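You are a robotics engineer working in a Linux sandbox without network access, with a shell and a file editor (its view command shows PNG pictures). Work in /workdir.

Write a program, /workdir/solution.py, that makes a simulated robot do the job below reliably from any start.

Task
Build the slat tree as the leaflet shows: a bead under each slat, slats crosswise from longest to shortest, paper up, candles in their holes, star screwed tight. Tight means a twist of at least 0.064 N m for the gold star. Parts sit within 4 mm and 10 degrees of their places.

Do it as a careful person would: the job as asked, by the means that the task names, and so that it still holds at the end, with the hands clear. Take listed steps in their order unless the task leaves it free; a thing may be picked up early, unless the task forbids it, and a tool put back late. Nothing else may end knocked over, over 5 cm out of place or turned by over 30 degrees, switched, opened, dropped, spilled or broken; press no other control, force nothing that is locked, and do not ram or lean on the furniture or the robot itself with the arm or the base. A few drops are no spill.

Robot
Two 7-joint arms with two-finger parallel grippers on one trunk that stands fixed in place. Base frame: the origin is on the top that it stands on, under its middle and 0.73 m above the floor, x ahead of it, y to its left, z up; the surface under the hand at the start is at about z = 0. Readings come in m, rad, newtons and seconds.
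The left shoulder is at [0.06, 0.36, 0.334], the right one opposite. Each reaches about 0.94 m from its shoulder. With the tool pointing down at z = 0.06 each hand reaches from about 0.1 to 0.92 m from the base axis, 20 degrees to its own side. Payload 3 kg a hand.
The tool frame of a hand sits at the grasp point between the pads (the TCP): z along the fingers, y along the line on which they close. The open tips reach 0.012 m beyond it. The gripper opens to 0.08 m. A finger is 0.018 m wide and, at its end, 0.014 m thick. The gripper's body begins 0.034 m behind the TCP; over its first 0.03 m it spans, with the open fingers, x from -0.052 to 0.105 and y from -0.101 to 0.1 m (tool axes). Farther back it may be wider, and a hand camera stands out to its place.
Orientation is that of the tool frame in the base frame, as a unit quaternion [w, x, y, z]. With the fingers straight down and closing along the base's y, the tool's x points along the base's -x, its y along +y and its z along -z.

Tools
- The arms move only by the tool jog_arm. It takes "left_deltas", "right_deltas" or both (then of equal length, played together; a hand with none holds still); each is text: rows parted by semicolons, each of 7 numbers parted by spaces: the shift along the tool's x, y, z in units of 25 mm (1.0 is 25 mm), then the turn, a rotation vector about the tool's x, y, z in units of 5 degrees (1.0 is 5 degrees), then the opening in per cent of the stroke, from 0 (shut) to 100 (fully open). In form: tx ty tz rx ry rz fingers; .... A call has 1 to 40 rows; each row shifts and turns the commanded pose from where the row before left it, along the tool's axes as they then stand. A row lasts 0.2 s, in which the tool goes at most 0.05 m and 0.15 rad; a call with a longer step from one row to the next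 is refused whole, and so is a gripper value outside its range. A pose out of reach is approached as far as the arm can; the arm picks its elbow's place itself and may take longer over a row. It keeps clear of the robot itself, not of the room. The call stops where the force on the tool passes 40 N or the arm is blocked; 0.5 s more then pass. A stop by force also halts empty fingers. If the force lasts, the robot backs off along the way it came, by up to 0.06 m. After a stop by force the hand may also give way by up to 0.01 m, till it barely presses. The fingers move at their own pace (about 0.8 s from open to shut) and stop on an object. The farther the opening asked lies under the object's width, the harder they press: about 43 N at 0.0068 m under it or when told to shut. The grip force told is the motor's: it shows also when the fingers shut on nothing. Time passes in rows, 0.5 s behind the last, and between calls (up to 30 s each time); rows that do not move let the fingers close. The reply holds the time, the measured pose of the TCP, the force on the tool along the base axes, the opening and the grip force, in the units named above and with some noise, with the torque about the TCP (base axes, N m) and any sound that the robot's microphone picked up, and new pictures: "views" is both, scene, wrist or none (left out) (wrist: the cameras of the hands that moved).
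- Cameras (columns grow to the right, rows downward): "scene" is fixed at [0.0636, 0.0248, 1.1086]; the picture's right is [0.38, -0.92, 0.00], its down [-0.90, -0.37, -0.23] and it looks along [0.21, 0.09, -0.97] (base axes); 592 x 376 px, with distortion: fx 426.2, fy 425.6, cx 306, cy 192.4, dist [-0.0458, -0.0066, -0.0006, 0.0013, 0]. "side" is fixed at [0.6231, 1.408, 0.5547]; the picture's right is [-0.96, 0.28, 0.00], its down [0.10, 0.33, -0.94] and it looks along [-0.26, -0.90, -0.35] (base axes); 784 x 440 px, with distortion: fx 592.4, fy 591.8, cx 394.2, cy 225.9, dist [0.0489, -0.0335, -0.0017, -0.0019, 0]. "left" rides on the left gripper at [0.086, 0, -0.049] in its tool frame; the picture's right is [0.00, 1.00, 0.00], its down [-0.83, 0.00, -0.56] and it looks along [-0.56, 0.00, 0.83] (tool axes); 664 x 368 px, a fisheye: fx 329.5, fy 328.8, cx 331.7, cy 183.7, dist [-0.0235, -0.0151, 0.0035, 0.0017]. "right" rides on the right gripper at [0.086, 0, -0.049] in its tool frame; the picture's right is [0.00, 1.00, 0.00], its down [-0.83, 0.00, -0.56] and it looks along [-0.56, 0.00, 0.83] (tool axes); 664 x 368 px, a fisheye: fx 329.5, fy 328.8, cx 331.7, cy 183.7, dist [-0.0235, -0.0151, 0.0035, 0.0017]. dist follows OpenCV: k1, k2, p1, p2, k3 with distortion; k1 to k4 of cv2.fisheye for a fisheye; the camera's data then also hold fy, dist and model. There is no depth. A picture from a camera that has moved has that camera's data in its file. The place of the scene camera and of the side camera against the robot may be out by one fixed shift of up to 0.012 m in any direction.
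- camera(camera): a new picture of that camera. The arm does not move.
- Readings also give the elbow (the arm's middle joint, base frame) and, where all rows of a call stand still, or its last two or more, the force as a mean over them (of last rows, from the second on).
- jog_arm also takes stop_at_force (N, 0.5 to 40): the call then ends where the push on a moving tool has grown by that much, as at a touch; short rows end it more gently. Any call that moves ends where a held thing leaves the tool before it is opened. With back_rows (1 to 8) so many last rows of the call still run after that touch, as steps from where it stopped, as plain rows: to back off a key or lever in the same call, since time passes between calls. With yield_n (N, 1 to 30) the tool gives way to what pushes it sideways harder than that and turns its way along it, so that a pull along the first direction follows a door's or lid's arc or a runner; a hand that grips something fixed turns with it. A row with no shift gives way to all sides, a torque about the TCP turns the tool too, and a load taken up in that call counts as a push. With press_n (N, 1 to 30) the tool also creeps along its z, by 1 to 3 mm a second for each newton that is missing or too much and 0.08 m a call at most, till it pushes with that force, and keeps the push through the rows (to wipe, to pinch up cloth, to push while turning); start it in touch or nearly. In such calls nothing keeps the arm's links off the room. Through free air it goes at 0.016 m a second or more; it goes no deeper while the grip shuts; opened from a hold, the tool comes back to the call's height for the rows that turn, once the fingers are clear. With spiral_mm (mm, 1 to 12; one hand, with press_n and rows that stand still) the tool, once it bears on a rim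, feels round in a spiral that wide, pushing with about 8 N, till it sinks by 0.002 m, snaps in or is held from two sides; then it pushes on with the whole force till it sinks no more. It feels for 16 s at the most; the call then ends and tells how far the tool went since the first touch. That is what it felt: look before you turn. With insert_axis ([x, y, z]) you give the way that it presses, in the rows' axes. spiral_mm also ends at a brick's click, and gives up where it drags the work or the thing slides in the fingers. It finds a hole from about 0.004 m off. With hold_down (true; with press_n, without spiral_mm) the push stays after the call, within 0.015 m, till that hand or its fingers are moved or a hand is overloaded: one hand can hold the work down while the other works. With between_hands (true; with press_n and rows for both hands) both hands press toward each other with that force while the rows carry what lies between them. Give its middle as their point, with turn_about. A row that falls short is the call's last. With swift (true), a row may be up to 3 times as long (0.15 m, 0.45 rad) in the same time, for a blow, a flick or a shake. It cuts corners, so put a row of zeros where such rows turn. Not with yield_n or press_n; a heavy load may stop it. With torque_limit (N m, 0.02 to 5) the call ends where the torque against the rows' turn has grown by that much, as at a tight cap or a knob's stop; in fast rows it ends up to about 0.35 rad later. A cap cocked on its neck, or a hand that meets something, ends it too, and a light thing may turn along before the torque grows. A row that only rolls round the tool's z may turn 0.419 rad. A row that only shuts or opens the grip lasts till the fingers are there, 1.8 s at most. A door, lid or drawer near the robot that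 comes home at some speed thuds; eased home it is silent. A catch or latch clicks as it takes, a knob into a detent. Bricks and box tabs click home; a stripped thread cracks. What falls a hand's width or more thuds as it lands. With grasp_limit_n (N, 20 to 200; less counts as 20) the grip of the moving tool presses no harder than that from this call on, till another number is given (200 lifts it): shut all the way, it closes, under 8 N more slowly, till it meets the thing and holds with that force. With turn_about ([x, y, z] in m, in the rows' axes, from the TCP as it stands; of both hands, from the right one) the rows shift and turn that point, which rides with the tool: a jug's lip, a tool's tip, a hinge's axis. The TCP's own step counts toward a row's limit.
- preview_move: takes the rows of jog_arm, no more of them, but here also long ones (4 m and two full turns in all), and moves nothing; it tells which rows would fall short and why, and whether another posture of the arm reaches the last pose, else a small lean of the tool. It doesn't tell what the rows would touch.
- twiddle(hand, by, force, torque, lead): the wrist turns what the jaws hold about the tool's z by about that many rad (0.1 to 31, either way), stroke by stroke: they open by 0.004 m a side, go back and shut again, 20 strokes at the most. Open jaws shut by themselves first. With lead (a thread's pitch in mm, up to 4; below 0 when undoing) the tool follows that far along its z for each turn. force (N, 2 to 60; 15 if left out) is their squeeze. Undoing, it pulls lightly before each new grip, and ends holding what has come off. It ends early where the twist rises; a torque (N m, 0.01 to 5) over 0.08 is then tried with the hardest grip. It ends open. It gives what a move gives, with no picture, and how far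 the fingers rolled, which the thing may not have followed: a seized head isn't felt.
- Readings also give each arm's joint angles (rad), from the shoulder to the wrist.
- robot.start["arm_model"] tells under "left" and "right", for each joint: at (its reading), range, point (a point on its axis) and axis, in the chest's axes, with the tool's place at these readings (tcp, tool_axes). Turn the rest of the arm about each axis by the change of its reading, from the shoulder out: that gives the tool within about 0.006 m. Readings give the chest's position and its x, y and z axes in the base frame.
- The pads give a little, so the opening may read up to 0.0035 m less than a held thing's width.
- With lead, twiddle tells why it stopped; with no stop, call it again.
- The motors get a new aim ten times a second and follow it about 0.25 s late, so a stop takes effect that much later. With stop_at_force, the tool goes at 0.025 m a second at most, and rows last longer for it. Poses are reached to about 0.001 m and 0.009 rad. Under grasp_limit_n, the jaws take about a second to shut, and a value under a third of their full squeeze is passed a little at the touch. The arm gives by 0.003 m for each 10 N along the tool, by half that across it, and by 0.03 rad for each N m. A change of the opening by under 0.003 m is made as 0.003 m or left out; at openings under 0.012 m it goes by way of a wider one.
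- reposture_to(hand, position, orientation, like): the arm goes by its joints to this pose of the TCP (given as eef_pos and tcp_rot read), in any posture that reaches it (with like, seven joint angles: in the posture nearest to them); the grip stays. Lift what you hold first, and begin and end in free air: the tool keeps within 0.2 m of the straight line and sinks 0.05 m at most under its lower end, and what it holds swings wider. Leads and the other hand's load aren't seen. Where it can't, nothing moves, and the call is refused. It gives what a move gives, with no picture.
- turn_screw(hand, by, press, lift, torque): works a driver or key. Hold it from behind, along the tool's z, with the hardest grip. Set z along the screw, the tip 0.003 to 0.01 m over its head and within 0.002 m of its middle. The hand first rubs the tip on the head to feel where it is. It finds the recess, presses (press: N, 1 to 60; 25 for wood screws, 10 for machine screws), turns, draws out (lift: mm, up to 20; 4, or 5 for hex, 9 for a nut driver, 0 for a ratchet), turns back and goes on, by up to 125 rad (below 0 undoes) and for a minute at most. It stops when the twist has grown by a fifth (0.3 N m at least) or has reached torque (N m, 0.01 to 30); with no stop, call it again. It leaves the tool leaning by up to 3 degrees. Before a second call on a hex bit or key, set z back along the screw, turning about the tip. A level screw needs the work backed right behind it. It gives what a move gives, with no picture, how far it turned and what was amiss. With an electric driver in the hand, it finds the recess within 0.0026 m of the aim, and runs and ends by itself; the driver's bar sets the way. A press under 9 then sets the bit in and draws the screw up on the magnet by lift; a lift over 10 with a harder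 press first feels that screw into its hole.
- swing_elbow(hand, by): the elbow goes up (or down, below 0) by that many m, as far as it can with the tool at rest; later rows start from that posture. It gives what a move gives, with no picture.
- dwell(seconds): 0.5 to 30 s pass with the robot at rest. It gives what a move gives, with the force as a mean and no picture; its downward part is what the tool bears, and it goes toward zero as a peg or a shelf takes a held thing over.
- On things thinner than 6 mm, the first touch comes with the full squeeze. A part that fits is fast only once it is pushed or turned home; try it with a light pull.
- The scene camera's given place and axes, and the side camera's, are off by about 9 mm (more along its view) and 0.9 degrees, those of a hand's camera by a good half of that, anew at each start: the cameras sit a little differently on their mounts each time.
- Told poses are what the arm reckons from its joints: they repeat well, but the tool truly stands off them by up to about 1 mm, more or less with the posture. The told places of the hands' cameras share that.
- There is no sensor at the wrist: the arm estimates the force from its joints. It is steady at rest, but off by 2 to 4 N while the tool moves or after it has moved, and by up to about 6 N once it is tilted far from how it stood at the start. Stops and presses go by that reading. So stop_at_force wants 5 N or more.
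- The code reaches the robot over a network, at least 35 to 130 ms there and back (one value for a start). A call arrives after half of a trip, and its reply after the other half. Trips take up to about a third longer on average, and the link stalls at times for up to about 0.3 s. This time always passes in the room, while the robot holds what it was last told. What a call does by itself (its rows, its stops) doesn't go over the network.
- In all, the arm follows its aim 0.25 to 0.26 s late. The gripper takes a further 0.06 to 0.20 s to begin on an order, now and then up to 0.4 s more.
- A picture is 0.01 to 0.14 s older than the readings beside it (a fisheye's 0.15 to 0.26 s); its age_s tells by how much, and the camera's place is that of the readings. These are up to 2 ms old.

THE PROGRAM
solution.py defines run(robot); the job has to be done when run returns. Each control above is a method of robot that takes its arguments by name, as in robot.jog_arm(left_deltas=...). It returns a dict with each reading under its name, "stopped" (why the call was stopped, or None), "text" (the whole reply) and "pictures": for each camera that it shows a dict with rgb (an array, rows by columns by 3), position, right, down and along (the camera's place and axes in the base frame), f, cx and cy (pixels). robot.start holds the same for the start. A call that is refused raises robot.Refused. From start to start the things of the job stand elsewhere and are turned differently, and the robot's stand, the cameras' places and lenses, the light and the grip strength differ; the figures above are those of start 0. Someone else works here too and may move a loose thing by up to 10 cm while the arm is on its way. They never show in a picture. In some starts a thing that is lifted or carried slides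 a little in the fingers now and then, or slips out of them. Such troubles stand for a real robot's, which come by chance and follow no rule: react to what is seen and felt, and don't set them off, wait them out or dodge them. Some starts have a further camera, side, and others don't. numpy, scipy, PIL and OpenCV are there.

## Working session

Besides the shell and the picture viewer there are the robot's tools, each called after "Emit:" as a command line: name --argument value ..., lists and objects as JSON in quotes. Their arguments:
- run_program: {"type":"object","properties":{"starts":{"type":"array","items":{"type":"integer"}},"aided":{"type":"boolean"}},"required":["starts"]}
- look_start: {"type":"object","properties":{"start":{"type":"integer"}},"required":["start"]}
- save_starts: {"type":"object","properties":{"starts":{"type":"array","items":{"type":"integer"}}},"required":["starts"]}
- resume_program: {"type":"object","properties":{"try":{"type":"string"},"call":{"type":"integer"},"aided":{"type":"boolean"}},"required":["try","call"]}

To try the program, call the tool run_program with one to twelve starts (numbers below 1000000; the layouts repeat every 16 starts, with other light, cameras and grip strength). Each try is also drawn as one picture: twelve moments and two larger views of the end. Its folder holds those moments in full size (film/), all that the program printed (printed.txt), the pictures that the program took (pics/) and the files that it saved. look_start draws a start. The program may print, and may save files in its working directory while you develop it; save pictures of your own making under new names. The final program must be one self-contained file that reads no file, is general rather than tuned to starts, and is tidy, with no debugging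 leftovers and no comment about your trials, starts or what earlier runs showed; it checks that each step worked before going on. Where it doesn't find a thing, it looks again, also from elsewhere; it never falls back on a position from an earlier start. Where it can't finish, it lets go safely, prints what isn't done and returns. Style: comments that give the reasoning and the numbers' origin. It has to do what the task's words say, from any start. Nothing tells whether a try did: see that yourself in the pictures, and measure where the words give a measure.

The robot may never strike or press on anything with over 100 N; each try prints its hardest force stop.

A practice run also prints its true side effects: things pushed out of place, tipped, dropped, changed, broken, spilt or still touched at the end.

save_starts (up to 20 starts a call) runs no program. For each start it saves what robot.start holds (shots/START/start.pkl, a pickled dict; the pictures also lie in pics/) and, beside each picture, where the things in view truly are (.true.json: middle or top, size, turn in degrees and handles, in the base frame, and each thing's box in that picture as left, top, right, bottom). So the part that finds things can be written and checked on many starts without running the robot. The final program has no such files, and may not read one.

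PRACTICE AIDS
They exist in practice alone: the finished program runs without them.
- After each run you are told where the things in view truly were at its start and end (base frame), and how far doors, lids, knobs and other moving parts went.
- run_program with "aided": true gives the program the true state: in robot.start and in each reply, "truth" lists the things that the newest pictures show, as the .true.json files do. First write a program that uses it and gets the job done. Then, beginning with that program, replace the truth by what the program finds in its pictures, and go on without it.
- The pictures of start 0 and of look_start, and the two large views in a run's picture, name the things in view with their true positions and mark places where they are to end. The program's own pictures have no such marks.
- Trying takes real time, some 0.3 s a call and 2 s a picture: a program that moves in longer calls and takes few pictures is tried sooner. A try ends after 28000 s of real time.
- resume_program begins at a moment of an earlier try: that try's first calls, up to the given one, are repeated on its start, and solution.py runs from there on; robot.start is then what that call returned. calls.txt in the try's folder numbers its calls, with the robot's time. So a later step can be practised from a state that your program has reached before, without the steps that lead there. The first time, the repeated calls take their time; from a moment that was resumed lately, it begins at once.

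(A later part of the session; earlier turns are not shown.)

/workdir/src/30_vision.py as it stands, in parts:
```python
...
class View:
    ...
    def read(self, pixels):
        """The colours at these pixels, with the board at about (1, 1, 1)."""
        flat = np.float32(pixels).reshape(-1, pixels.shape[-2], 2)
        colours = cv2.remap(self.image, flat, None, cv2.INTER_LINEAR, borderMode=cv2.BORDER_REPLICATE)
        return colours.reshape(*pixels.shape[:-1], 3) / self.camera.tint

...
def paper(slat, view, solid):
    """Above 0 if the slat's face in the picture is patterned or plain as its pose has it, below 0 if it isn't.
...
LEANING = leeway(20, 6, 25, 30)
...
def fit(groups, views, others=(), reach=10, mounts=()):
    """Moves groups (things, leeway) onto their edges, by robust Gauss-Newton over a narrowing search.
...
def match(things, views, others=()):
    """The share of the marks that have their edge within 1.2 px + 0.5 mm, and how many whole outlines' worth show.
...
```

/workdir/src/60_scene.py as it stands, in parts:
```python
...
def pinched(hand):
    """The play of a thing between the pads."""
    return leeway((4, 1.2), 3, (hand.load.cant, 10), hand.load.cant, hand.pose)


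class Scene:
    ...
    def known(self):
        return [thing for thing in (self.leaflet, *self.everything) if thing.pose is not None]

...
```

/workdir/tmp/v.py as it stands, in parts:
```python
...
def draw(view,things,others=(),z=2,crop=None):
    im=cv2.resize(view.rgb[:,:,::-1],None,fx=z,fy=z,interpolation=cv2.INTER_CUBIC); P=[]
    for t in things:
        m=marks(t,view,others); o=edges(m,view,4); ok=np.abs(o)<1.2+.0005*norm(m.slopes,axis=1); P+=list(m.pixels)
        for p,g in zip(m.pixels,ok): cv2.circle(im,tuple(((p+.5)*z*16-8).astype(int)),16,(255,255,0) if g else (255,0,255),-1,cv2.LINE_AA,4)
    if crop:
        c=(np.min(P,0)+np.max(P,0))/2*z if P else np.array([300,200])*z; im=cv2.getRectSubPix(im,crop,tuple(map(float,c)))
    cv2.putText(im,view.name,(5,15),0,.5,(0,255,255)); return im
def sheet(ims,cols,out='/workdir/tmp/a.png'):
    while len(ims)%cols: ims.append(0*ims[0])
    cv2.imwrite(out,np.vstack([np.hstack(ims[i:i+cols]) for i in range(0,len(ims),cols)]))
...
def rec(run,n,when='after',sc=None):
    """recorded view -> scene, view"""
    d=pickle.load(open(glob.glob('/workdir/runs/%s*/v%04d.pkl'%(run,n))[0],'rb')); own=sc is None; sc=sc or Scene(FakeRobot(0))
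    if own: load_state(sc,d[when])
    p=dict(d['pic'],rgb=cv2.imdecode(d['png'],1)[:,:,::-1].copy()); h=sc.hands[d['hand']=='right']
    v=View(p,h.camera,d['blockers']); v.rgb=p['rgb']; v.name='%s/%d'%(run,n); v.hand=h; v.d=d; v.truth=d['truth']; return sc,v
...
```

```bash
cd /workdir && for s in 108 99 96 118; do echo == $s; grep -E "OVERTURN|could not|UPS|TROUBLE|hand_over|lay_aside|REFUSED|STOP " runs/052_start$s/log.txt | cut -c1-170 | uniq -c | head -40;  done; for s in 108 96 118; do awk '/OVERTURN/{f=1} f' runs/052_start$s/log.txt | grep paper | cut -c1-160 | head -22; echo; done
```

```text
== 108
      1 OVERTURN 0 180
      1   == hand_over
      1    #82 reposture_to REFUSED it found no way there; nothing moved [430.  158.3 310.8] [-0.11, 0.23, 0.05, 2.62, 1.68, 2.07, -2.8] from [[-1.54, -0.69, 0.03, 2.53, 0.02, 1.
      1    #83 reposture_to REFUSED it found no way there; nothing moved [430.  158.3 330.8] [-0.11, 0.16, 0.06, 2.64, 1.71, 2.07, -2.75] from [[-1.54, -0.69, 0.03, 2.53, 0.02, 1
      1    #85 reposture_to REFUSED it found no way there; nothing moved [430.  158.3 310.8] [-0.11, 0.23, 0.05, 2.62, 1.68, 2.07, -2.8] from [[-1.48, -0.69, -0.02, 2.53, -0.02, 
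      1    #87 reposture_to REFUSED it found no way there; nothing moved [430.  158.3 310.8] [-0.11, 0.23, 0.05, 2.62, 1.68, 2.07, -2.8] from [[-1.53, -0.69, 0.02, 2.53, 0.01, 1.
      1    #89 reposture_to REFUSED it found no way there; nothing moved [430.  158.3 310.8] [-0.11, 0.23, 0.05, 2.62, 1.68, 2.07, -2.8] from [[-1.36, -0.59, 0.01, 2.54, 0.19, 1.
      1    #90 reposture_to REFUSED it found no way there; nothing moved [430.  158.3 330.8] [-0.11, 0.16, 0.06, 2.64, 1.71, 2.07, -2.75] from [[-1.36, -0.59, 0.01, 2.54, 0.19, 1
      1    #92 reposture_to REFUSED it found no way there; nothing moved [430.  158.3 310.8] [-0.11, 0.23, 0.05, 2.62, 1.68, 2.07, -2.8] from [[-1.3, -0.6, -0.04, 2.5, 0.16, 1.43
      1    #94 reposture_to REFUSED it found no way there; nothing moved [430.  158.3 310.8] [-0.11, 0.23, 0.05, 2.62, 1.68, 2.07, -2.8] from [[-1.25, -0.61, -0.08, 2.45, 0.14, 1
      1    #96 reposture_to REFUSED it found no way there; nothing moved [430.  158.3 310.8] [-0.11, 0.23, 0.05, 2.62, 1.68, 2.07, -2.8] from [[-1.08, -0.52, -0.1, 2.48, 0.31, 1.
      1    #97 reposture_to REFUSED it found no way there; nothing moved [430.  158.3 330.8] [-0.11, 0.16, 0.06, 2.64, 1.71, 2.07, -2.75] from [[-1.08, -0.52, -0.1, 2.48, 0.31, 1
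      1    #99 reposture_to REFUSED it found no way there; nothing moved [430.  158.3 310.8] [-0.11, 0.23, 0.05, 2.62, 1.68, 2.07, -2.8] from [[-1.08, -0.53, -0.1, 2.44, 0.3, 1.5
      1    #101 reposture_to REFUSED it found no way there; nothing moved [430.  158.3 310.8] [-0.11, 0.23, 0.05, 2.62, 1.68, 2.07, -2.8] from [[-1.05, -0.54, -0.13, 2.4, 0.3, 1.
      1   TROUBLE no free way for the left arm
      1 could not no free way for the left arm
      1   == lay_aside
      1    #105 reposture_to REFUSED it found no way there; nothing moved [338.9 352.   74. ] [1.0, 1.05, 0.3, 1.14, -0.31, 0.99, -3.38] from [[-2.22, -0.24, -0.02, 2.11, -0.01, 
      1    #107 reposture_to REFUSED it found no way there; nothing moved [338.9 352.   74. ] [1.0, 1.05, 0.3, 1.14, -0.31, 0.99, -3.38] from [[-2.22, -0.24, -0.02, 2.11, -0.01, 
      1    #109 reposture_to REFUSED it found no way there; nothing moved [338.9 352.   74. ] [1.0, 1.05, 0.3, 1.14, -0.31, 0.99, -3.38] from [[-2.22, -0.24, -0.02, 2.11, -0.01, 
      1    #111 reposture_to REFUSED it found no way there; nothing moved [338.9 352.   74. ] [1.0, 1.05, 0.3, 1.14, -0.31, 0.99, -3.38] from [[-2.22, -0.24, -0.02, 2.11, -0.01, 
      1 OVERTURN 1 90
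      1   == hand_over
      1   == lay_aside
      1    #174 reposture_to REFUSED it found no way there; nothing moved [ 497.1 -150.8  419.4] [0.45, -0.24, 0.0, 2.11, 0.0, 1.27, -2.27] from [[-2.21, -0.24, -0.02, 2.1, -0.0,
      1    #175 reposture_to REFUSED it found no way there; nothing moved [ 351.1 -178.7  400.8] [0.56, -0.69, 0.0, 2.53, 0.0, 1.3, -3.36] from [[-2.21, -0.24, -0.02, 2.1, -0.0, 
      1    #176 reposture_to REFUSED it found no way there; nothing moved [ 351.1 -178.8  400.8] [0.56, -0.69, 0.0, 2.53, 0.0, 1.3, -1.73] from [[-2.21, -0.24, -0.02, 2.1, -0.0, 
      1    #177 reposture_to REFUSED it found no way there; nothing moved [ 471.4 -103.8  419.4] [0.56, -0.24, 0.0, 2.11, 0.0, 1.27, -1.73] from [[-2.21, -0.24, -0.02, 2.1, -0.0,
      1    #180 reposture_to REFUSED it found no way there; nothing moved [ 569.5 -188.4   84.2] [-0.28, 0.45, 0.51, 2.39, -0.42, 0.16, -3.36] from [[-2.21, -0.24, -0.02, 2.1, -0
      1    #182 reposture_to REFUSED it found no way there; nothing moved [ 569.5 -188.4   84.2] [-0.28, 0.45, 0.51, 2.39, -0.42, 0.16, -3.36] from [[-2.21, -0.24, -0.02, 2.1, -0
      1    #184 reposture_to REFUSED it found no way there; nothing moved [ 569.5 -188.4   84.2] [-0.28, 0.45, 0.51, 2.39, -0.42, 0.16, -3.36] from [[-2.21, -0.24, -0.02, 2.1, -0
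      1    #186 reposture_to REFUSED it found no way there; nothing moved [ 569.5 -188.4   84.2] [-0.28, 0.45, 0.51, 2.39, -0.42, 0.16, -3.36] from [[-2.21, -0.24, -0.02, 2.1, -0
      1 OVERTURN 4 180
      1   == hand_over
      1    #203 reposture_to REFUSED it found no way there; nothing moved [430.  186.3 346.4] [0.06, 0.3, -0.15, 2.61, 1.74, 2.39, -2.8] from [[-0.77, -0.69, -0.03, 2.53, -0.02, 
      1    #205 reposture_to REFUSED it found no way there; nothing moved [430.  186.3 346.4] [0.06, 0.3, -0.15, 2.61, 1.74, 2.39, -2.8] from [[-0.79, -0.69, 0.0, 2.53, -0.0, 1.3
      1    #207 reposture_to REFUSED it found no way there; nothing moved [430.  186.3 346.4] [0.06, 0.3, -0.15, 2.61, 1.74, 2.39, -2.8] from [[-0.79, -0.69, 0.0, 2.53, -0.0, 1.3
      1    #209 reposture_to REFUSED it found no way there; nothing moved [430.  186.3 346.4] [0.06, 0.3, -0.15, 2.61, 1.74, 2.39, -2.8] from [[-0.79, -0.69, 0.0, 2.53, -0.0, 1.3
      1    #211 reposture_to REFUSED it found no way there; nothing moved [430.  186.3 346.4] [0.06, 0.3, -0.15, 2.61, 1.74, 2.39, -2.8] from [[-0.68, -0.58, -0.03, 2.54, 0.19, 1
      1    #213 reposture_to REFUSED it found no way there; nothing moved [430.  186.3 346.4] [0.06, 0.3, -0.15, 2.61, 1.74, 2.39, -2.8] from [[-0.67, -0.59, -0.04, 2.5, 0.19, 1.
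== 99
      1 OVERTURN 0 180
      1   == hand_over
      1    #74 reposture_to REFUSED it found no way there; nothing moved [398.8  83.2 351.3] [0.05, 0.39, 0.15, 2.43, 1.64, 2.34, -2.68] from [[-1.32, -0.2, 0.02, 2.12, 0.72, 2.1
      1    #75 reposture_to REFUSED it found no way there; nothing moved [398.8  83.2 371.3] [0.04, 0.33, 0.16, 2.46, 1.68, 2.34, -2.63] from [[-1.32, -0.2, 0.02, 2.12, 0.72, 2.1
      1    #77 reposture_to REFUSED it found no way there; nothing moved [398.8  83.2 351.3] [0.05, 0.39, 0.15, 2.43, 1.64, 2.34, -2.68] from [[-1.34, -0.49, -0.06, 2.33, 0.64, 2
      1    #79 reposture_to REFUSED it found no way there; nothing moved [321.4 146.5 380. ] [-0.02, 0.15, 0.07, 2.71, 1.48, 2.42, -2.73] from [[-1.38, -0.76, -0.18, 2.46, 0.55, 
      1    #81 reposture_to REFUSED it found no way there; nothing moved [321.4 146.5 380. ] [-0.02, 0.15, 0.07, 2.71, 1.48, 2.42, -2.73] from [[-1.23, -0.65, -0.13, 2.49, 0.66, 
      1    #83 reposture_to REFUSED it found no way there; nothing moved [321.4 146.5 380. ] [-0.02, 0.15, 0.07, 2.71, 1.48, 2.42, -2.73] from [[-1.25, -0.91, -0.3, 2.57, 0.54, 2
      1    #85 reposture_to REFUSED it found no way there; nothing moved [321.4 146.5 380. ] [-0.02, 0.15, 0.07, 2.71, 1.48, 2.42, -2.73] from [[-1.33, -0.88, -0.24, 2.51, 0.55, 
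      1    #87 reposture_to REFUSED it found no way there; nothing moved [321.4 146.5 380. ] [-0.02, 0.15, 0.07, 2.71, 1.48, 2.42, -2.73] from [[-1.39, -0.86, -0.2, 2.45, 0.57, 2
      1    #89 reposture_to REFUSED it found no way there; nothing moved [321.4 146.5 380. ] [-0.02, 0.15, 0.07, 2.71, 1.48, 2.42, -2.73] from [[-1.2, -0.72, -0.17, 2.49, 0.7, 2.
      1    #90 reposture_to REFUSED it found no way there; nothing moved [398.8  83.2 351.3] [0.05, 0.39, 0.15, 2.43, 1.64, 2.34, -2.68] from [[-1.2, -0.72, -0.17, 2.49, 0.7, 2.6
      1    #91 reposture_to REFUSED it found no way there; nothing moved [398.8  83.2 371.3] [0.04, 0.33, 0.16, 2.46, 1.68, 2.34, -2.63] from [[-1.2, -0.72, -0.17, 2.49, 0.7, 2.6
      1    #93 reposture_to REFUSED it found no way there; nothing moved [398.8  83.2 351.3] [0.05, 0.39, 0.15, 2.43, 1.64, 2.34, -2.68] from [[-1.17, -0.73, -0.2, 2.45, 0.75, 2.
      1   TROUBLE no free way for the left arm
      1 could not no free way for the left arm
      1   == lay_aside
      1 OVERTURN 1 90
      1   == hand_over
      1   == lay_aside
      1 OVERTURN 4 180
      1   == hand_over
      1   == lay_aside
      1   TROUBLE the 110 mm slat has shifted in the fingers
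      1 could not the 110 mm slat has shifted in the fingers
      1 UPS [[-0.0, 0.0, 1.0], None, [-0.0, 0.0, 1.0], [0.0, 0.0, 1.0], [0.0, -0.0, 1.0], [-0.0, 0.0, 1.0]]
      1    #329 jog_ r t=924 [200.1 -89.2  22. ] F [ 0.1 -0.4  1.3] Tz 0.14 gap 42.6 stop_=10 STOP stopped in row 24 (right hand): the force on the tool changed by as much as was
      1   == lay_aside
      1    #357 jog_ l t=984 [ 249.3 -230.1   26.4] F [ 0.2 -0.2  0.2] Tz -0.04 gap 21.0 stop_=6 STOP stopped in row 4 (left hand): the force on the tool changed by as much as wa
      8   TROUBLE no 200 mm slat is to be seen
== 96
      1 OVERTURN 0 180
      1   == hand_over
      1    #74 reposture_to REFUSED it found no way there; nothing moved [468.8 -83.2 351.6] [-0.07, 0.51, 0.25, 2.23, 1.66, 2.28, -2.55] from [[1.02, -0.37, -0.21, 2.58, 0.76, 0
      1    #76 reposture_to REFUSED it found no way there; nothing moved [468.8 -83.2 351.6] [-0.07, 0.51, 0.25, 2.23, 1.66, 2.28, -2.55] from [[1.02, -0.37, -0.21, 2.58, 0.76, 0
      1    #77 reposture_to REFUSED it found no way there; nothing moved [ 386.  -139.3  380. ] [-0.12, 0.26, 0.17, 2.53, 1.55, 2.39, -2.62] from [[1.02, -0.37, -0.21, 2.58, 0.76
      1    #79 reposture_to REFUSED it found no way there; nothing moved [ 386.  -139.3  380. ] [-0.12, 0.26, 0.17, 2.53, 1.55, 2.39, -2.62] from [[1.02, -0.37, -0.21, 2.58, 0.76
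      1    #81 reposture_to REFUSED it found no way there; nothing moved [468.8 -83.2 351.6] [-0.07, 0.51, 0.25, 2.23, 1.66, 2.28, -2.55] from [[1.02, -0.37, -0.21, 2.58, 0.76, 0
      1    #82 reposture_to REFUSED it found no way there; nothing moved [ 386.  -139.3  380. ] [-0.12, 0.26, 0.17, 2.53, 1.55, 2.39, -2.62] from [[1.02, -0.37, -0.21, 2.58, 0.76
      1    #84 reposture_to REFUSED it found no way there; nothing moved [ 386.  -139.3  380. ] [-0.12, 0.26, 0.17, 2.53, 1.55, 2.39, -2.62] from [[1.02, -0.37, -0.21, 2.58, 0.76
      1    #86 reposture_to REFUSED it found no way there; nothing moved [ 386.  -139.3  380. ] [-0.12, 0.26, 0.17, 2.53, 1.55, 2.39, -2.62] from [[1.02, -0.37, -0.21, 2.58, 0.76
      1    #88 reposture_to REFUSED it found no way there; nothing moved [ 386.  -139.3  380. ] [-0.12, 0.26, 0.17, 2.53, 1.55, 2.39, -2.62] from [[1.02, -0.37, -0.21, 2.58, 0.76
      1    #90 reposture_to REFUSED it found no way there; nothing moved [ 386.  -139.3  380. ] [-0.12, 0.26, 0.17, 2.53, 1.55, 2.39, -2.62] from [[1.02, -0.37, -0.21, 2.58, 0.76
      1    #92 reposture_to REFUSED it found no way there; nothing moved [ 386.  -139.3  380. ] [-0.12, 0.26, 0.17, 2.53, 1.55, 2.39, -2.62] from [[1.02, -0.37, -0.21, 2.58, 0.76
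      1    #94 reposture_to REFUSED it found no way there; nothing moved [ 386.  -139.3  380. ] [-0.12, 0.26, 0.17, 2.53, 1.55, 2.39, -2.62] from [[1.02, -0.37, -0.21, 2.58, 0.76
      1   TROUBLE no free way for the right arm
      1 could not no free way for the right arm
      1   == lay_aside
      1 OVERTURN 1 90
      1   == hand_over
      1   == lay_aside
      1 OVERTURN 4 180
      1   == hand_over
      1    #174 reposture_to REFUSED it found no way there; nothing moved [ 370.  -121.4  281.2] [-0.05, 0.56, 0.16, 2.43, 1.38, 2.32, 0.25] from [[1.4, -0.28, -0.39, 2.55, 0.13,
      1    #175 reposture_to REFUSED it found no way there; nothing moved [ 290.7 -182.4  301.2] [-0.13, 0.4, 0.07, 2.67, 1.15, 2.37, 0.11] from [[1.4, -0.28, -0.39, 2.55, 0.13, 
      1    #177 reposture_to REFUSED it found no way there; nothing moved [ 370.  -121.4  281.2] [-0.05, 0.56, 0.16, 2.43, 1.38, 2.32, 0.25] from [[1.4, -0.28, -0.39, 2.55, 0.13,
      1    #179 reposture_to REFUSED it found no way there; nothing moved [ 370.  -121.4  281.2] [-0.05, 0.56, 0.16, 2.43, 1.38, 2.32, 0.25] from [[1.4, -0.28, -0.39, 2.55, 0.13,
      1    #181 reposture_to REFUSED it found no way there; nothing moved [ 370.  -121.4  281.2] [-0.05, 0.56, 0.16, 2.43, 1.38, 2.32, 0.25] from [[1.4, -0.28, -0.39, 2.55, 0.13,
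      1    #182 reposture_to REFUSED it found no way there; nothing moved [ 290.7 -182.4  301.2] [-0.13, 0.4, 0.07, 2.67, 1.15, 2.37, 0.11] from [[1.4, -0.28, -0.39, 2.55, 0.13, 
      1    #184 reposture_to REFUSED it found no way there; nothing moved [ 370.  -121.4  281.2] [-0.05, 0.56, 0.16, 2.43, 1.38, 2.32, 0.25] from [[1.4, -0.28, -0.39, 2.55, 0.13,
      1    #186 reposture_to REFUSED it found no way there; nothing moved [ 290.7 -182.4  301.2] [-0.12, 0.4, 0.06, 2.67, 1.15, 2.37, 0.11] from [[1.4, -0.28, -0.39, 2.55, 0.13, 
      1    #188 reposture_to REFUSED it found no way there; nothing moved [ 370.  -121.4  281.2] [-0.05, 0.56, 0.16, 2.43, 1.38, 2.32, 0.25] from [[1.4, -0.28, -0.39, 2.55, 0.13,
      1    #189 reposture_to REFUSED it found no way there; nothing moved [ 290.7 -182.4  301.2] [-0.12, 0.4, 0.06, 2.67, 1.15, 2.37, 0.11] from [[1.4, -0.28, -0.39, 2.55, 0.13, 
      1    #191 reposture_to REFUSED it found no way there; nothing moved [ 290.7 -182.4  301.2] [-0.12, 0.4, 0.06, 2.67, 1.15, 2.37, 0.11] from [[1.4, -0.28, -0.39, 2.55, 0.13, 
      1    #193 reposture_to REFUSED it found no way there; nothing moved [ 290.7 -182.4  301.2] [-0.12, 0.4, 0.06, 2.67, 1.15, 2.37, 0.11] from [[1.4, -0.28, -0.39, 2.55, 0.13, 
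      1   TROUBLE no free way for the right arm
      1 could not no free way for the right arm
      1   == lay_aside
      1 UPS [[-0.0, -0.0, 1.0], None, [-0.0, 0.0, 1.0], [-0.0, 0.0, 1.0], [0.0, -0.0, 1.0], [-0.0, 0.0, 1.0]]
      2   TROUBLE no 200 mm slat is to be seen
      1   == hand_over
== 118
      1 OVERTURN 0 180
      1   == hand_over
      1    #74 reposture_to REFUSED it found no way there; nothing moved [ 321.5 -146.8  380. ] [-0.02, 0.14, 0.06, 2.71, 1.48, 2.42, -2.73] from [[0.87, -0.52, 0.07, 2.72, 0.8, 
      1    #76 reposture_to REFUSED it found no way there; nothing moved [ 321.5 -146.8  380. ] [-0.02, 0.14, 0.06, 2.71, 1.48, 2.42, -2.73] from [[0.87, -0.52, 0.07, 2.72, 0.8, 
      1    #78 reposture_to REFUSED it found no way there; nothing moved [ 321.5 -146.8  380. ] [-0.02, 0.14, 0.06, 2.71, 1.48, 2.42, -2.73] from [[0.87, -0.52, 0.07, 2.72, 0.8, 
      1    #80 reposture_to REFUSED it found no way there; nothing moved [ 321.5 -146.8  380. ] [-0.02, 0.14, 0.06, 2.71, 1.48, 2.42, -2.73] from [[0.87, -0.52, 0.07, 2.72, 0.8, 
      1    #82 reposture_to REFUSED it found no way there; nothing moved [ 321.5 -146.8  380. ] [-0.02, 0.14, 0.06, 2.71, 1.48, 2.42, -2.73] from [[0.87, -0.52, 0.07, 2.72, 0.8, 
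      1    #84 reposture_to REFUSED it found no way there; nothing moved [ 321.5 -146.8  380. ] [-0.02, 0.14, 0.06, 2.71, 1.48, 2.42, -2.73] from [[0.87, -0.52, 0.07, 2.72, 0.8, 
      1    #86 reposture_to REFUSED it found no way there; nothing moved [ 321.5 -146.8  380. ] [-0.02, 0.14, 0.06, 2.71, 1.48, 2.42, -2.73] from [[0.87, -0.52, 0.07, 2.72, 0.8, 
      1    #88 reposture_to REFUSED it found no way there; nothing moved [ 321.5 -146.8  380. ] [-0.02, 0.14, 0.06, 2.71, 1.48, 2.42, -2.73] from [[0.87, -0.52, 0.07, 2.72, 0.8, 
      1    #90 reposture_to REFUSED it found no way there; nothing moved [ 321.5 -146.8  380. ] [-0.02, 0.14, 0.06, 2.71, 1.48, 2.42, -2.73] from [[0.87, -0.52, 0.07, 2.72, 0.8, 
      1    #92 reposture_to REFUSED it found no way there; nothing moved [ 321.5 -146.8  380. ] [-0.02, 0.14, 0.06, 2.71, 1.48, 2.42, -2.73] from [[0.87, -0.52, 0.07, 2.72, 0.8, 
      1    #94 reposture_to REFUSED it found no way there; nothing moved [ 321.5 -146.8  380. ] [-0.02, 0.14, 0.06, 2.71, 1.48, 2.42, -2.73] from [[0.87, -0.52, 0.07, 2.72, 0.8, 
      1    #96 reposture_to REFUSED it found no way there; nothing moved [ 321.5 -146.8  380. ] [-0.02, 0.14, 0.06, 2.71, 1.48, 2.42, -2.73] from [[0.87, -0.52, 0.07, 2.72, 0.8, 
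      1   TROUBLE no free way for the right arm
      1 could not no free way for the right arm
      1   == lay_aside
      1 OVERTURN 1 90
      1   TROUBLE the left hand fell short: out of reach
      1 could not the left hand fell short: out of reach
      1 OVERTURN 4 180
      1   == hand_over
      1    #180 reposture_to REFUSED it found no way there; nothing moved [ 369.5 -120.3  283. ] [-0.05, 0.55, 0.15, 2.43, 1.39, 2.32, 0.25] from [[1.38, -0.28, -0.37, 2.55, 0.14
      1    #182 reposture_to REFUSED it found no way there; nothing moved [ 369.5 -120.3  283. ] [-0.05, 0.55, 0.15, 2.43, 1.39, 2.32, 0.25] from [[1.38, -0.28, -0.37, 2.55, 0.14
      1    #184 reposture_to REFUSED it found no way there; nothing moved [ 369.5 -120.3  283. ] [-0.05, 0.55, 0.15, 2.43, 1.39, 2.32, 0.25] from [[1.38, -0.28, -0.37, 2.55, 0.14
      1    #186 reposture_to REFUSED it found no way there; nothing moved [ 369.5 -120.3  283. ] [-0.05, 0.55, 0.15, 2.43, 1.39, 2.32, 0.25] from [[1.38, -0.28, -0.37, 2.55, 0.14
      1    #188 reposture_to REFUSED it found no way there; nothing moved [ 369.5 -120.3  283. ] [-0.05, 0.55, 0.15, 2.43, 1.39, 2.32, 0.25] from [[1.38, -0.28, -0.37, 2.55, 0.14
      1    #190 reposture_to REFUSED it found no way there; nothing moved [ 369.5 -120.3  283. ] [-0.05, 0.55, 0.15, 2.43, 1.39, 2.32, 0.25] from [[1.38, -0.28, -0.37, 2.55, 0.14
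      1    #191 reposture_to REFUSED it found no way there; nothing moved [ 369.5 -120.3  303. ] [-0.05, 0.48, 0.16, 2.46, 1.42, 2.33, 0.29] from [[1.38, -0.28, -0.37, 2.55, 0.14
      1    #193 reposture_to REFUSED it found no way there; nothing moved [ 290.4 -181.5  303. ] [-0.12, 0.39, 0.07, 2.67, 1.16, 2.36, 0.12] from [[1.38, -0.28, -0.37, 2.55, 0.14
      1    #195 reposture_to REFUSED it found no way there; nothing moved [ 369.5 -120.3  283. ] [-0.05, 0.55, 0.15, 2.43, 1.39, 2.32, 0.25] from [[1.38, -0.28, -0.37, 2.55, 0.14
      1    #197 reposture_to REFUSED it found no way there; nothing moved [ 369.5 -120.3  283. ] [-0.05, 0.55, 0.15, 2.43, 1.39, 2.32, 0.25] from [[1.38, -0.28, -0.37, 2.55, 0.14
      1    #198 reposture_to REFUSED it found no way there; nothing moved [ 290.4 -181.5  303. ] [-0.12, 0.39, 0.07, 2.67, 1.16, 2.36, 0.12] from [[1.38, -0.28, -0.37, 2.55, 0.14
      1    #200 reposture_to REFUSED it found no way there; nothing moved [ 369.5 -120.3  283. ] [-0.05, 0.55, 0.15, 2.43, 1.39, 2.32, 0.25] from [[1.38, -0.28, -0.37, 2.55, 0.14
      1   TROUBLE no free way for the right arm
      1 could not no free way for the right arm
      1   == lay_aside
      1 UPS [[0.0, -0.0, 1.0], [-0.0, 0.0, 1.0], [-0.0, 0.0, 1.0], [0.0, 0.0, 1.0], [0.0, -0.0, 1.0], [0.0, 0.0, 1.0]]
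      1    #382 jog_ l t=842 [308.6 218.5 221.3] F [0.  1.8 2.7] Tz -0.20 gap 29.4 stop_=6 STOP stopped in row 11 (left hand): the force on the tool changed by as much as was ask
      1    #394 jog_ r t=868 [136.6 -65.4  21.8] F [-0.9  1.1 -0.3] Tz 0.10 gap 42.7 stop_=10 STOP stopped in row 25 (right hand): the force on the tool changed by as much as was
     paper 230 mm slat False [ 0. -0.  1.] [0.82]
     paper 230 mm slat False [-0. -0.  1.] [1.31]
     paper 230 mm slat False [ 0. -0.  1.] [0.35, 0.3, 0.32, 0.36, 0.17, 0.0, 0.18, 0.0]
     paper 170 mm slat False [-0.1  0.   1. ] [0.32, 0.27, 0.36, 0.33, 0.16, 0.0, 0.18, 0.0]
     paper 200 mm slat False [-0.1 -0.   1. ] [0.34, 0.28, 0.25, 0.35, 0.16, 0.0, 0.16, 0.0]
     paper 140 mm slat False [-0. -0.  1.] [0.33, 0.28, 0.23, 0.32, 0.17, 0.0, 0.16, 0.0]
     paper 80 mm slat False [0. 0. 1.] [0.24, 0.2, 0.33, 0.26, 0.12, 0.0, 0.0, 0.0]
     paper 110 mm slat False [-0. -0.  1.] [0.12, 0.0, 0.0, 0.0, 0.27, 0.2, 0.31, 0.3]
     paper 200 mm slat False [ 0. -0.  1.] [0.93]
     paper 110 mm slat False [ 0. -0.  1.] [0.9]
     paper 230 mm slat False [0. 0. 1.] [0.35, 0.3, 0.32, 0.36, 0.17, 0.0, 0.18, 0.0]
     paper 170 mm slat False [-0.1  0.   1. ] [0.32, 0.27, 0.36, 0.33, 0.16, 0.0, 0.18, 0.0]
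     paper 110 mm slat False [-0. -0.  1.] [0.15, 0.0, 0.15, 0.0, 0.35, 0.28, 0.31, 0.37]
     paper 140 mm slat False [-0. -0.  1.] [0.33, 0.28, 0.23, 0.32, 0.17, 0.0, 0.16, 0.0]
     paper 80 mm slat False [0. 0. 1.] [0.24, 0.2, 0.33, 0.26, 0.12, 0.0, 0.0, 0.0]
     paper 200 mm slat False [-0.7  0.7  0. ] [0.17, 0.0, 0.0, 0.0, 0.0, 0.21, 0.18, 0.16]
     paper 230 mm slat False [0. 0. 1.] [0.35, 0.3, 0.32, 0.36, 0.17, 0.0, 0.18, 0.0]
     paper 170 mm slat False [-0.  0.  1.] [0.32, 0.27, 0.36, 0.33, 0.16, 0.0, 0.18, 0.0]
     paper 110 mm slat False [-0. -0.  1.] [0.15, 0.0, 0.15, 0.0, 0.35, 0.28, 0.31, 0.37]
     paper 140 mm slat False [-0. -0.  1.] [0.33, 0.28, 0.23, 0.32, 0.16, 0.0, 0.16, 0.0]
     paper 80 mm slat False [0. 0. 1.] [0.24, 0.2, 0.33, 0.26, 0.12, 0.0, 0.0, 0.0]
     paper 200 mm slat True [ 0.7 -0.7 -0. ] [-0.17, 0.0, 0.0, 0.0, 0.0, -0.21, -0.18, -0.16]

     paper 230 mm slat False [0. 0. 1.] [0.94]
     paper 230 mm slat False [ 0.1 -0.   1. ] [0.23, 0.0, 0.23, 0.0, 0.34, 0.37, 0.32, 0.32]
     paper 170 mm slat False [-0.  0.  1.] [0.33, 0.27, 0.36, 0.35, 0.16, 0.0, 0.17, 0.0]
     paper 200 mm slat False [-0.3  0.   1. ] [0.28, 0.23, 0.2, 0.28, 0.14, 0.0, 0.04, 0.0]
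     paper 140 mm slat False [-0.  0.  1.] [0.34, 0.25, 0.31, 0.36, 0.14, 0.0, 0.14, 0.0]
     paper 80 mm slat False [-0.  0.  1.] [0.27, 0.21, 0.32, 0.29, 0.13, 0.0, 0.0, 0.0]
     paper 110 mm slat False [ 0. -0.  1.] [0.0, 0.0, 0.0, 0.0, 0.27, 0.18, 0.23, 0.31]
     paper 200 mm slat False [-0.2  0.   1. ] [0.93]
     paper 110 mm slat False [0. 0. 1.] [0.95]
     paper 230 mm slat False [ 0.1 -0.   1. ] [0.23, 0.0, 0.23, 0.0, 0.34, 0.37, 0.32, 0.32]
     paper 170 mm slat False [-0.1  0.   1. ] [0.33, 0.27, 0.36, 0.35, 0.16, 0.0, 0.17, 0.0]
     paper 140 mm slat False [-0.  0.  1.] [0.34, 0.25, 0.31, 0.36, 0.14, 0.0, 0.14, 0.0]
     paper 80 mm slat False [-0.  0.  1.] [0.27, 0.21, 0.32, 0.29, 0.13, 0.0, 0.0, 0.0]
     paper 110 mm slat False [ 0. -0.  1.] [0.1, 0.0, 0.0, 0.0, 0.0, 0.16, 0.25, 0.23]
     paper 230 mm slat False [-0.  0.  1.] [0.23, 0.0, 0.22, 0.0, 0.34, 0.36, 0.3, 0.31, 0.29, 0.12, 0.0, 0.48, 0.36, 0.22, 0.0, 0.23]
     paper 170 mm slat False [-0.  0.  1.] [0.33, 0.27, 0.36, 0.34, 0.16, 0.0, 0.17, 0.0, 0.0, 0.0, 0.43, 0.15, 0.0, 0.0, 0.0, 0.0]
     paper 140 mm slat False [-0.  0.  1.] [0.34, 0.25, 0.31, 0.36, 0.14, 0.0, 0.15, 0.0, 0.26, 0.28, 0.41, 0.12, 0.17, 0.0, 0.0, 0.0]
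     paper 80 mm slat False [-0.  0.  1.] [0.27, 0.21, 0.32, 0.29, 0.13, 0.0, 0.0, 0.0, 0.0, 0.0, 0.4, 0.0, 0.0, 0.0, 0.0, 0.0]
     paper 110 mm slat False [ 0. -0.  1.] [0.1, 0.0, 0.0, 0.0, 0.0, 0.16, 0.26, 0.23, 0.0, 0.0, 0.0, 0.0, 0.0, 0.0, 0.35, -0.01]
     paper 230 mm slat False [ 0.1 -0.   1. ] [0.23, 0.0, 0.23, 0.0, 0.34, 0.37, 0.32, 0.32]
     paper 170 mm slat False [-0.1  0.   1. ] [0.33, 0.27, 0.36, 0.35, 0.16, 0.0, 0.17, 0.0]
     paper 140 mm slat False [0. 0. 1.] [0.34, 0.25, 0.31, 0.36, 0.14, 0.0, 0.15, 0.0]

     paper 230 mm slat False [-0. -0.  1.] [0.85]
     paper 140 mm slat False [ 0. -0.  1.] [0.36, 0.34, 0.31, 0.35, 0.19, 0.0, 0.19, 0.0]
     paper 230 mm slat False [-0. -0.  1.] [0.18, 0.0, 0.18, 0.0, 0.36, 0.32, 0.32, 0.35]
     paper 170 mm slat False [0. 0. 1.] [0.31, 0.29, 0.35, 0.33, 0.15, 0.0, 0.17, 0.0]
     paper 200 mm slat False [-0.1 -0.   1. ] [0.31, 0.28, 0.2, 0.3, 0.16, 0.0, 0.14, 0.0]
     paper 80 mm slat False [-0.  0.  1.] [0.26, 0.24, 0.34, 0.28, 0.13, 0.0, 0.0, 0.0]
     paper 110 mm slat False [ 0.  -0.1  1. ] [0.04, 0.0, 0.0, 0.0, 0.23, 0.14, 0.22, 0.27]
     paper 200 mm slat False [-0.1 -0.   1. ] [0.72]
     paper 140 mm slat False [ 0. -0.  1.] [0.36, 0.34, 0.31, 0.35, 0.19, 0.0, 0.19, 0.0]
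     paper 230 mm slat False [ 0. -0.  1.] [0.18, 0.0, 0.19, 0.0, 0.36, 0.32, 0.33, 0.35]
     paper 170 mm slat False [0. 0. 1.] [0.31, 0.29, 0.35, 0.33, 0.15, 0.0, 0.17, 0.0]
     paper 200 mm slat False [-0.1  0.   1. ] [0.31, 0.28, 0.2, 0.3, 0.15, 0.0, 0.14, 0.0]
     paper 80 mm slat False [-0.  0.  1.] [0.26, 0.24, 0.34, 0.28, 0.13, 0.0, 0.0, 0.0]
     paper 110 mm slat False [ 0.  -0.1  1. ] [0.07, 0.0, 0.0, 0.0, 0.23, 0.14, 0.22, 0.27]
     paper 110 mm slat False [ 0.  -0.2  1. ] [0.79]
     paper 140 mm slat False [0. 0. 1.] [0.36, 0.34, 0.31, 0.35, 0.18, 0.0, 0.19, 0.0]
     paper 230 mm slat False [ 0. -0.  1.] [0.18, 0.0, 0.18, 0.0, 0.36, 0.32, 0.32, 0.35]
     paper 170 mm slat False [0. 0. 1.] [0.31, 0.29, 0.35, 0.33, 0.15, 0.0, 0.17, 0.0]
     paper 200 mm slat False [-0.1 -0.   1. ] [0.31, 0.28, 0.2, 0.3, 0.16, 0.0, 0.14, 0.0]
     paper 80 mm slat False [0. 0. 1.] [0.26, 0.24, 0.34, 0.28, 0.13, 0.0, 0.0, 0.0]
     paper 110 mm slat False [ 0. -0.  1.] [0.11, 0.0, 0.0, 0.0, 0.0, 0.16, 0.26, 0.23]
     paper 140 mm slat False [ 0. -0.  1.] [0.36, 0.34, 0.31, 0.35, 0.19, 0.0, 0.19, 0.0]
```

View /workdir/runs/052_start108/film.png

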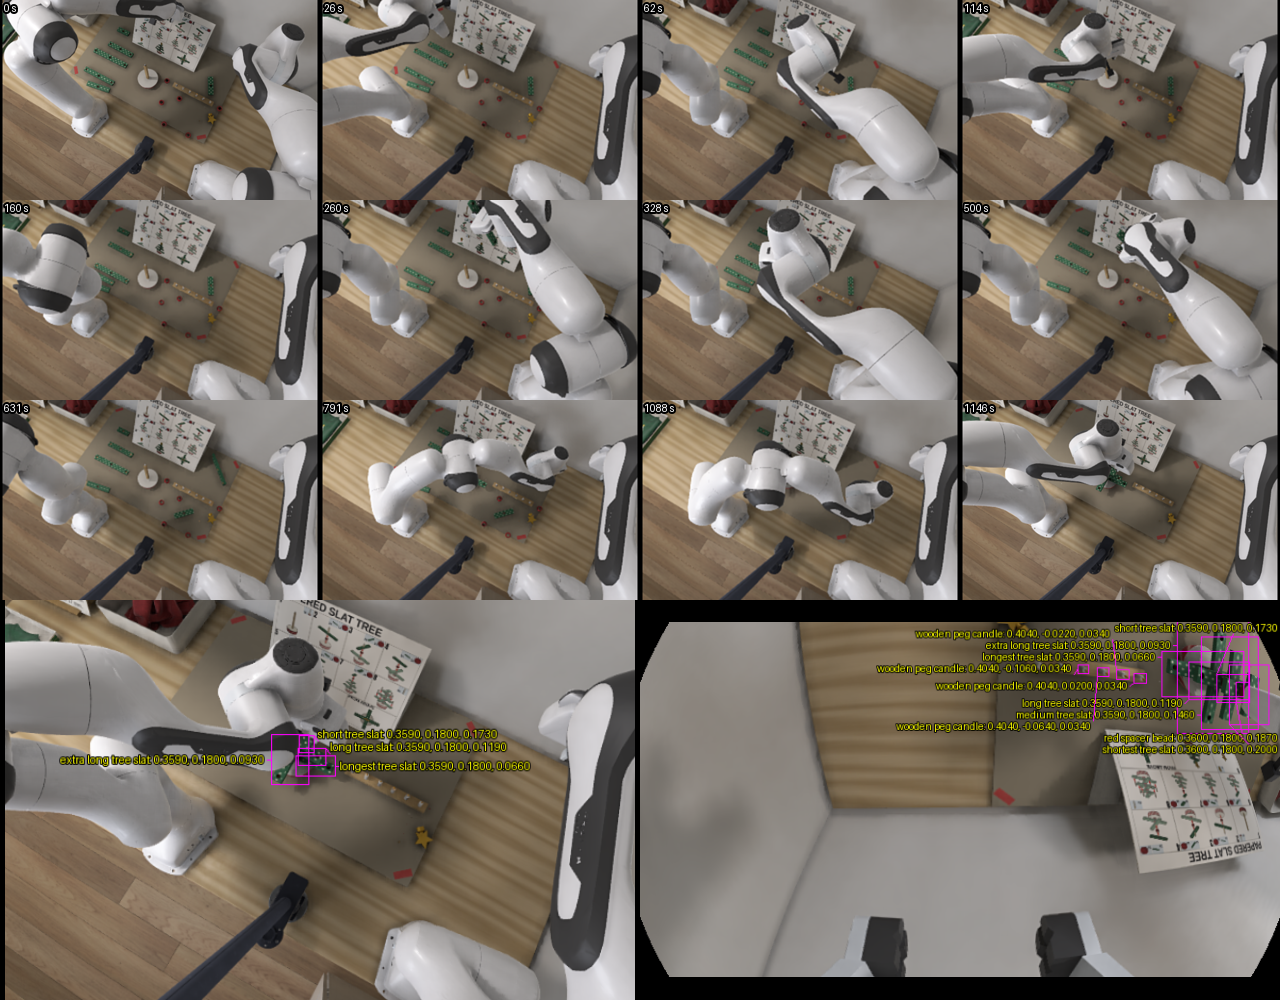

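```bash
cd /workdir && awk '/OVERTURN 4/{f=1} /could not the 110/{f=0} f' runs/052_start99/log.txt | cut -c1-170 | tail -22; awk '/could not the 110/{f=1} /UPS/{f=0} f' runs/052_start99/log.txt | grep -E "camera|200 mm" | cut -c1-170 | head -24 | tr '\n' ' ' | sed 's/  */ /g'
```

```text
   #175 repo r t=486 [360.2  99.8 379.9] F [-0.9  0.2 -2. ] Tz -0.17 gap 29.5  
   #176 jog_ l t=487 [-240.3  740.3  419.8] F [2.5 0.8 0.3] Tz -0.06 gap 43.0  
   #177 repo l t=493 [ 91.6 701.  400.4] F [-0.3  0.6 -0.7] Tz 0.04 gap 43.0  
   #178 repo l t=496 [293.4 189.4 283.5] F [ 1.3  3.2 -0.3] Tz 0.06 gap 43.0  
   #179 repo l t=497 [374.5 130.8 263.4] F [2.2 2.2 2. ] Tz 0.08 gap 43.0  
   #181 camera right
   #183 camera left
     fit 110 mm slat False 0.50/1.58 0.50/1.59 0.50/1.58 0.50/1.59 0.05/1.37 0.50/1.58 0.49/1.58 0.50/1.58..15  
  == lay_aside
     way 110 mm slat 2.2s right cost 11.2 grasp 0.0 lean 0 yaw 135
   #184 repo l t=506 [293.4 190.1 283.7] F [3.6 3.2 0.5] Tz 0.01 gap 43.0  
   #185 repo l t=509 [ 90.6 701.5 401.1] F [ 0.9 -0.2 -1.5] Tz -0.10 gap 43.0  
   #186 repo l t=511 [-240.8  740.   420.6] F [ 0.9 -0.1 -0.2] Tz -0.09 gap 43.0  
   #187 repo r t=515 [305.   16.7 400.1] F [ 0.2  0.6 -2.1] Tz -0.22 gap 29.4  
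   #188 repo r t=520 [ 481.3 -353.9   96.3] F [ 0.4 -0.3  0.4] Tz 0.10 gap 29.4  
   #189 repo r t=522 [ 582.1 -352.3   76.6] F [-1.1 -0.1  0.9] Tz 0.05 gap 29.4  
   #190 jog_ r t=524 [ 581.4 -353.9   26.2] F [-0.7  0.7  1.7] Tz 0.08 gap 29.5 stop_=6  
       off [-0.4 -0.3  0.2] 0.4 roll -88
   #191 jog_ r t=526 [ 581.4 -353.9   26.1] F [-0.8  0.7  1.8] Tz 0.09 gap 42.6  
   #192 jog_ r t=527 [ 581.4 -354.    75.4] F [0.1 0.5 0.8] Tz -0.11 gap 42.6  
       off [-0.4 -0.4 -0.6] 0.2 roll -88
  TROUBLE the 110 mm slat has shifted in the fingers
 #199 camera left #202 camera left #205 camera left #208 camera left #214 camera right #217 camera right #220 camera right #223 camera right fit 200 mm slat False 0.63/6.00 fit 200 mm slat False fit 200 mm slat False 0.63/6.00 0.34/4.62 0.38/4.48 0.26/2.79 0.34/4.62 0.34/4.62 0.32/2.33 0.30/5.98..76 #229 camera left #232 camera left #235 camera left #239 camera left #245 camera right #249 camera right #252 camera right #257 camera right fit 200 mm slat False fit 200 mm slat False fit 200 mm slat False 0.31/8.36 0.38/7.35 0.38/7.35 0.31/8.36 0.38/5.18 0.45/9.99 0.23/7.83 0.42/9.98..75 surveyed 196s missing ['200 mm slat'] 0 0 #264 camera left 
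```

```bash
cd /workdir && cat > tmp/p4.py <<'E'
exec(open('/workdir/tmp/v.py').read())
sc,v=rec('052_start99',183); s=sc.slats[4]
fit([([s],pinched(sc.hands[1]))],[v],sc.known())
ims=[draw(v,[],z=2,crop=None)[200:736,330:1000][:400,:660],draw(v,[s],sc.known(),z=2,crop=(660,400))]
print(paper(s,v,[]))
sc,v=rec('052_start99',199,'before'); s=sc.slats[1]; V=[rec('052_start99',n,sc=sc)[1] for n in (199,202,205,208,214,217,220,223)]
fit([([s],LEANING)],V,sc.known()); print(s.pose,match([s],V,sc.known()))
ims+=[draw(v,[s],sc.known(),z=3.5,crop=(660,400)) for v in V[:4]]
sheet(ims,2)
E
python tmp/p4.py
```

```text
1.0954769259414048
[[-0.   -0.16 -0.99  0.25]
 [ 1.   -0.   -0.    0.22]
 [-0.   -0.99  0.16  0.02]
 [ 0.    0.    0.    1.  ]] Match(share=np.float64(0.6265313021156599), seen=np.float64(6.0), whole=np.True_)
```

View /workdir/tmp/a.png

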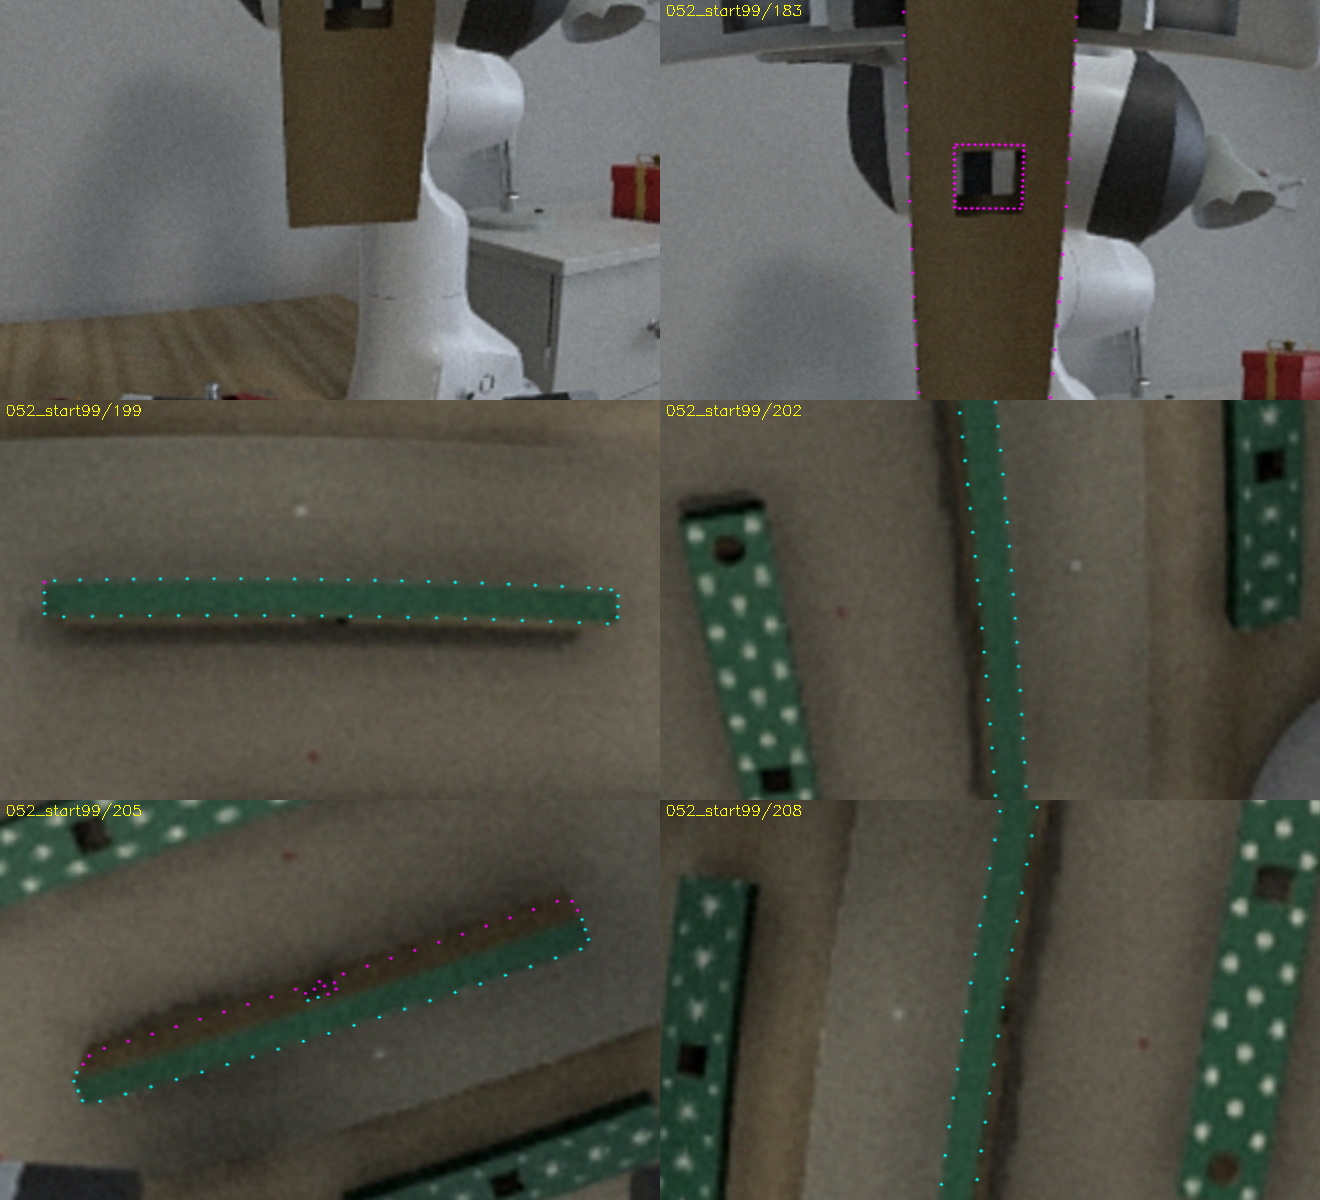

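```bash
cd /workdir && grep -h "Looking again" runs/0[345]*/printed.txt | sed 's/[0-9]\+ mm/N mm/; s/left\|right/X/g' | cut -c1-90 | sort | uniq -c | sort -rn | head -24; echo; grep -c "slat slipped" runs/0[345]*/printed.txt | grep -v ":0" | sed 's/runs.//; s/.printed.txt//' | tr '\n' ' '; echo; ls -d runs/04[4-9]* runs/05[01]* | wc -l; grep -l "no .* slat is to be seen" runs/*/printed.txt
```

```text
     31 Looking again: the bead is out of both hands' reach
     26 Looking again: no N mm slat is to be seen
     24 Looking again: the candle is out of both hands' reach
     22 Looking again: the candle's hole is out of the X hand's reach
     19 Looking again: no free way for the X arm
     18 Looking again: the bead isn't where it was
     13 Looking again: the tree isn't where it was
     13 Looking again: the N mm slat slipped out of the fingers
     12 Looking again: the star is out of both hands' reach
      9 Looking again: the fingers missed the bead
      8 Looking again: the candle doesn't go into its hole
      7 Looking again: there is no room to lay the candle down
      7 Looking again: the tree's foot isn't to be seen
      7 Looking again: the fingers missed the N mm slat
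      7 Looking again: the X hand fell short: out of reach
      5 Looking again: the candle has shifted in the fingers
      5 Looking again: the bead didn't slide down to its place
      5 Looking again: the N mm slat doesn't go onto the rod
      3 Looking again: the candle isn't where it was
      3 Looking again: the bead has shifted in the fingers
      2 Looking again: the candle doesn't sit in its hole
      2 Looking again: the bead slipped out of the fingers
      2 Looking again: the N mm slat has shifted in the fingers
      1 Looking again: the star slipped out of the fingers

041_start49:1 041_start54:1 044_start103:1 044_start105:1 044_start108:1 045_start328:1 046_start410:1 050_start485:1 050_start489:1 051_start562:1 051_start569:3 
63
runs/041_start50/printed.txt
runs/041_start57/printed.txt
runs/041_start67/printed.txt
runs/052_start96/printed.txt
runs/052_start99/printed.txt
```

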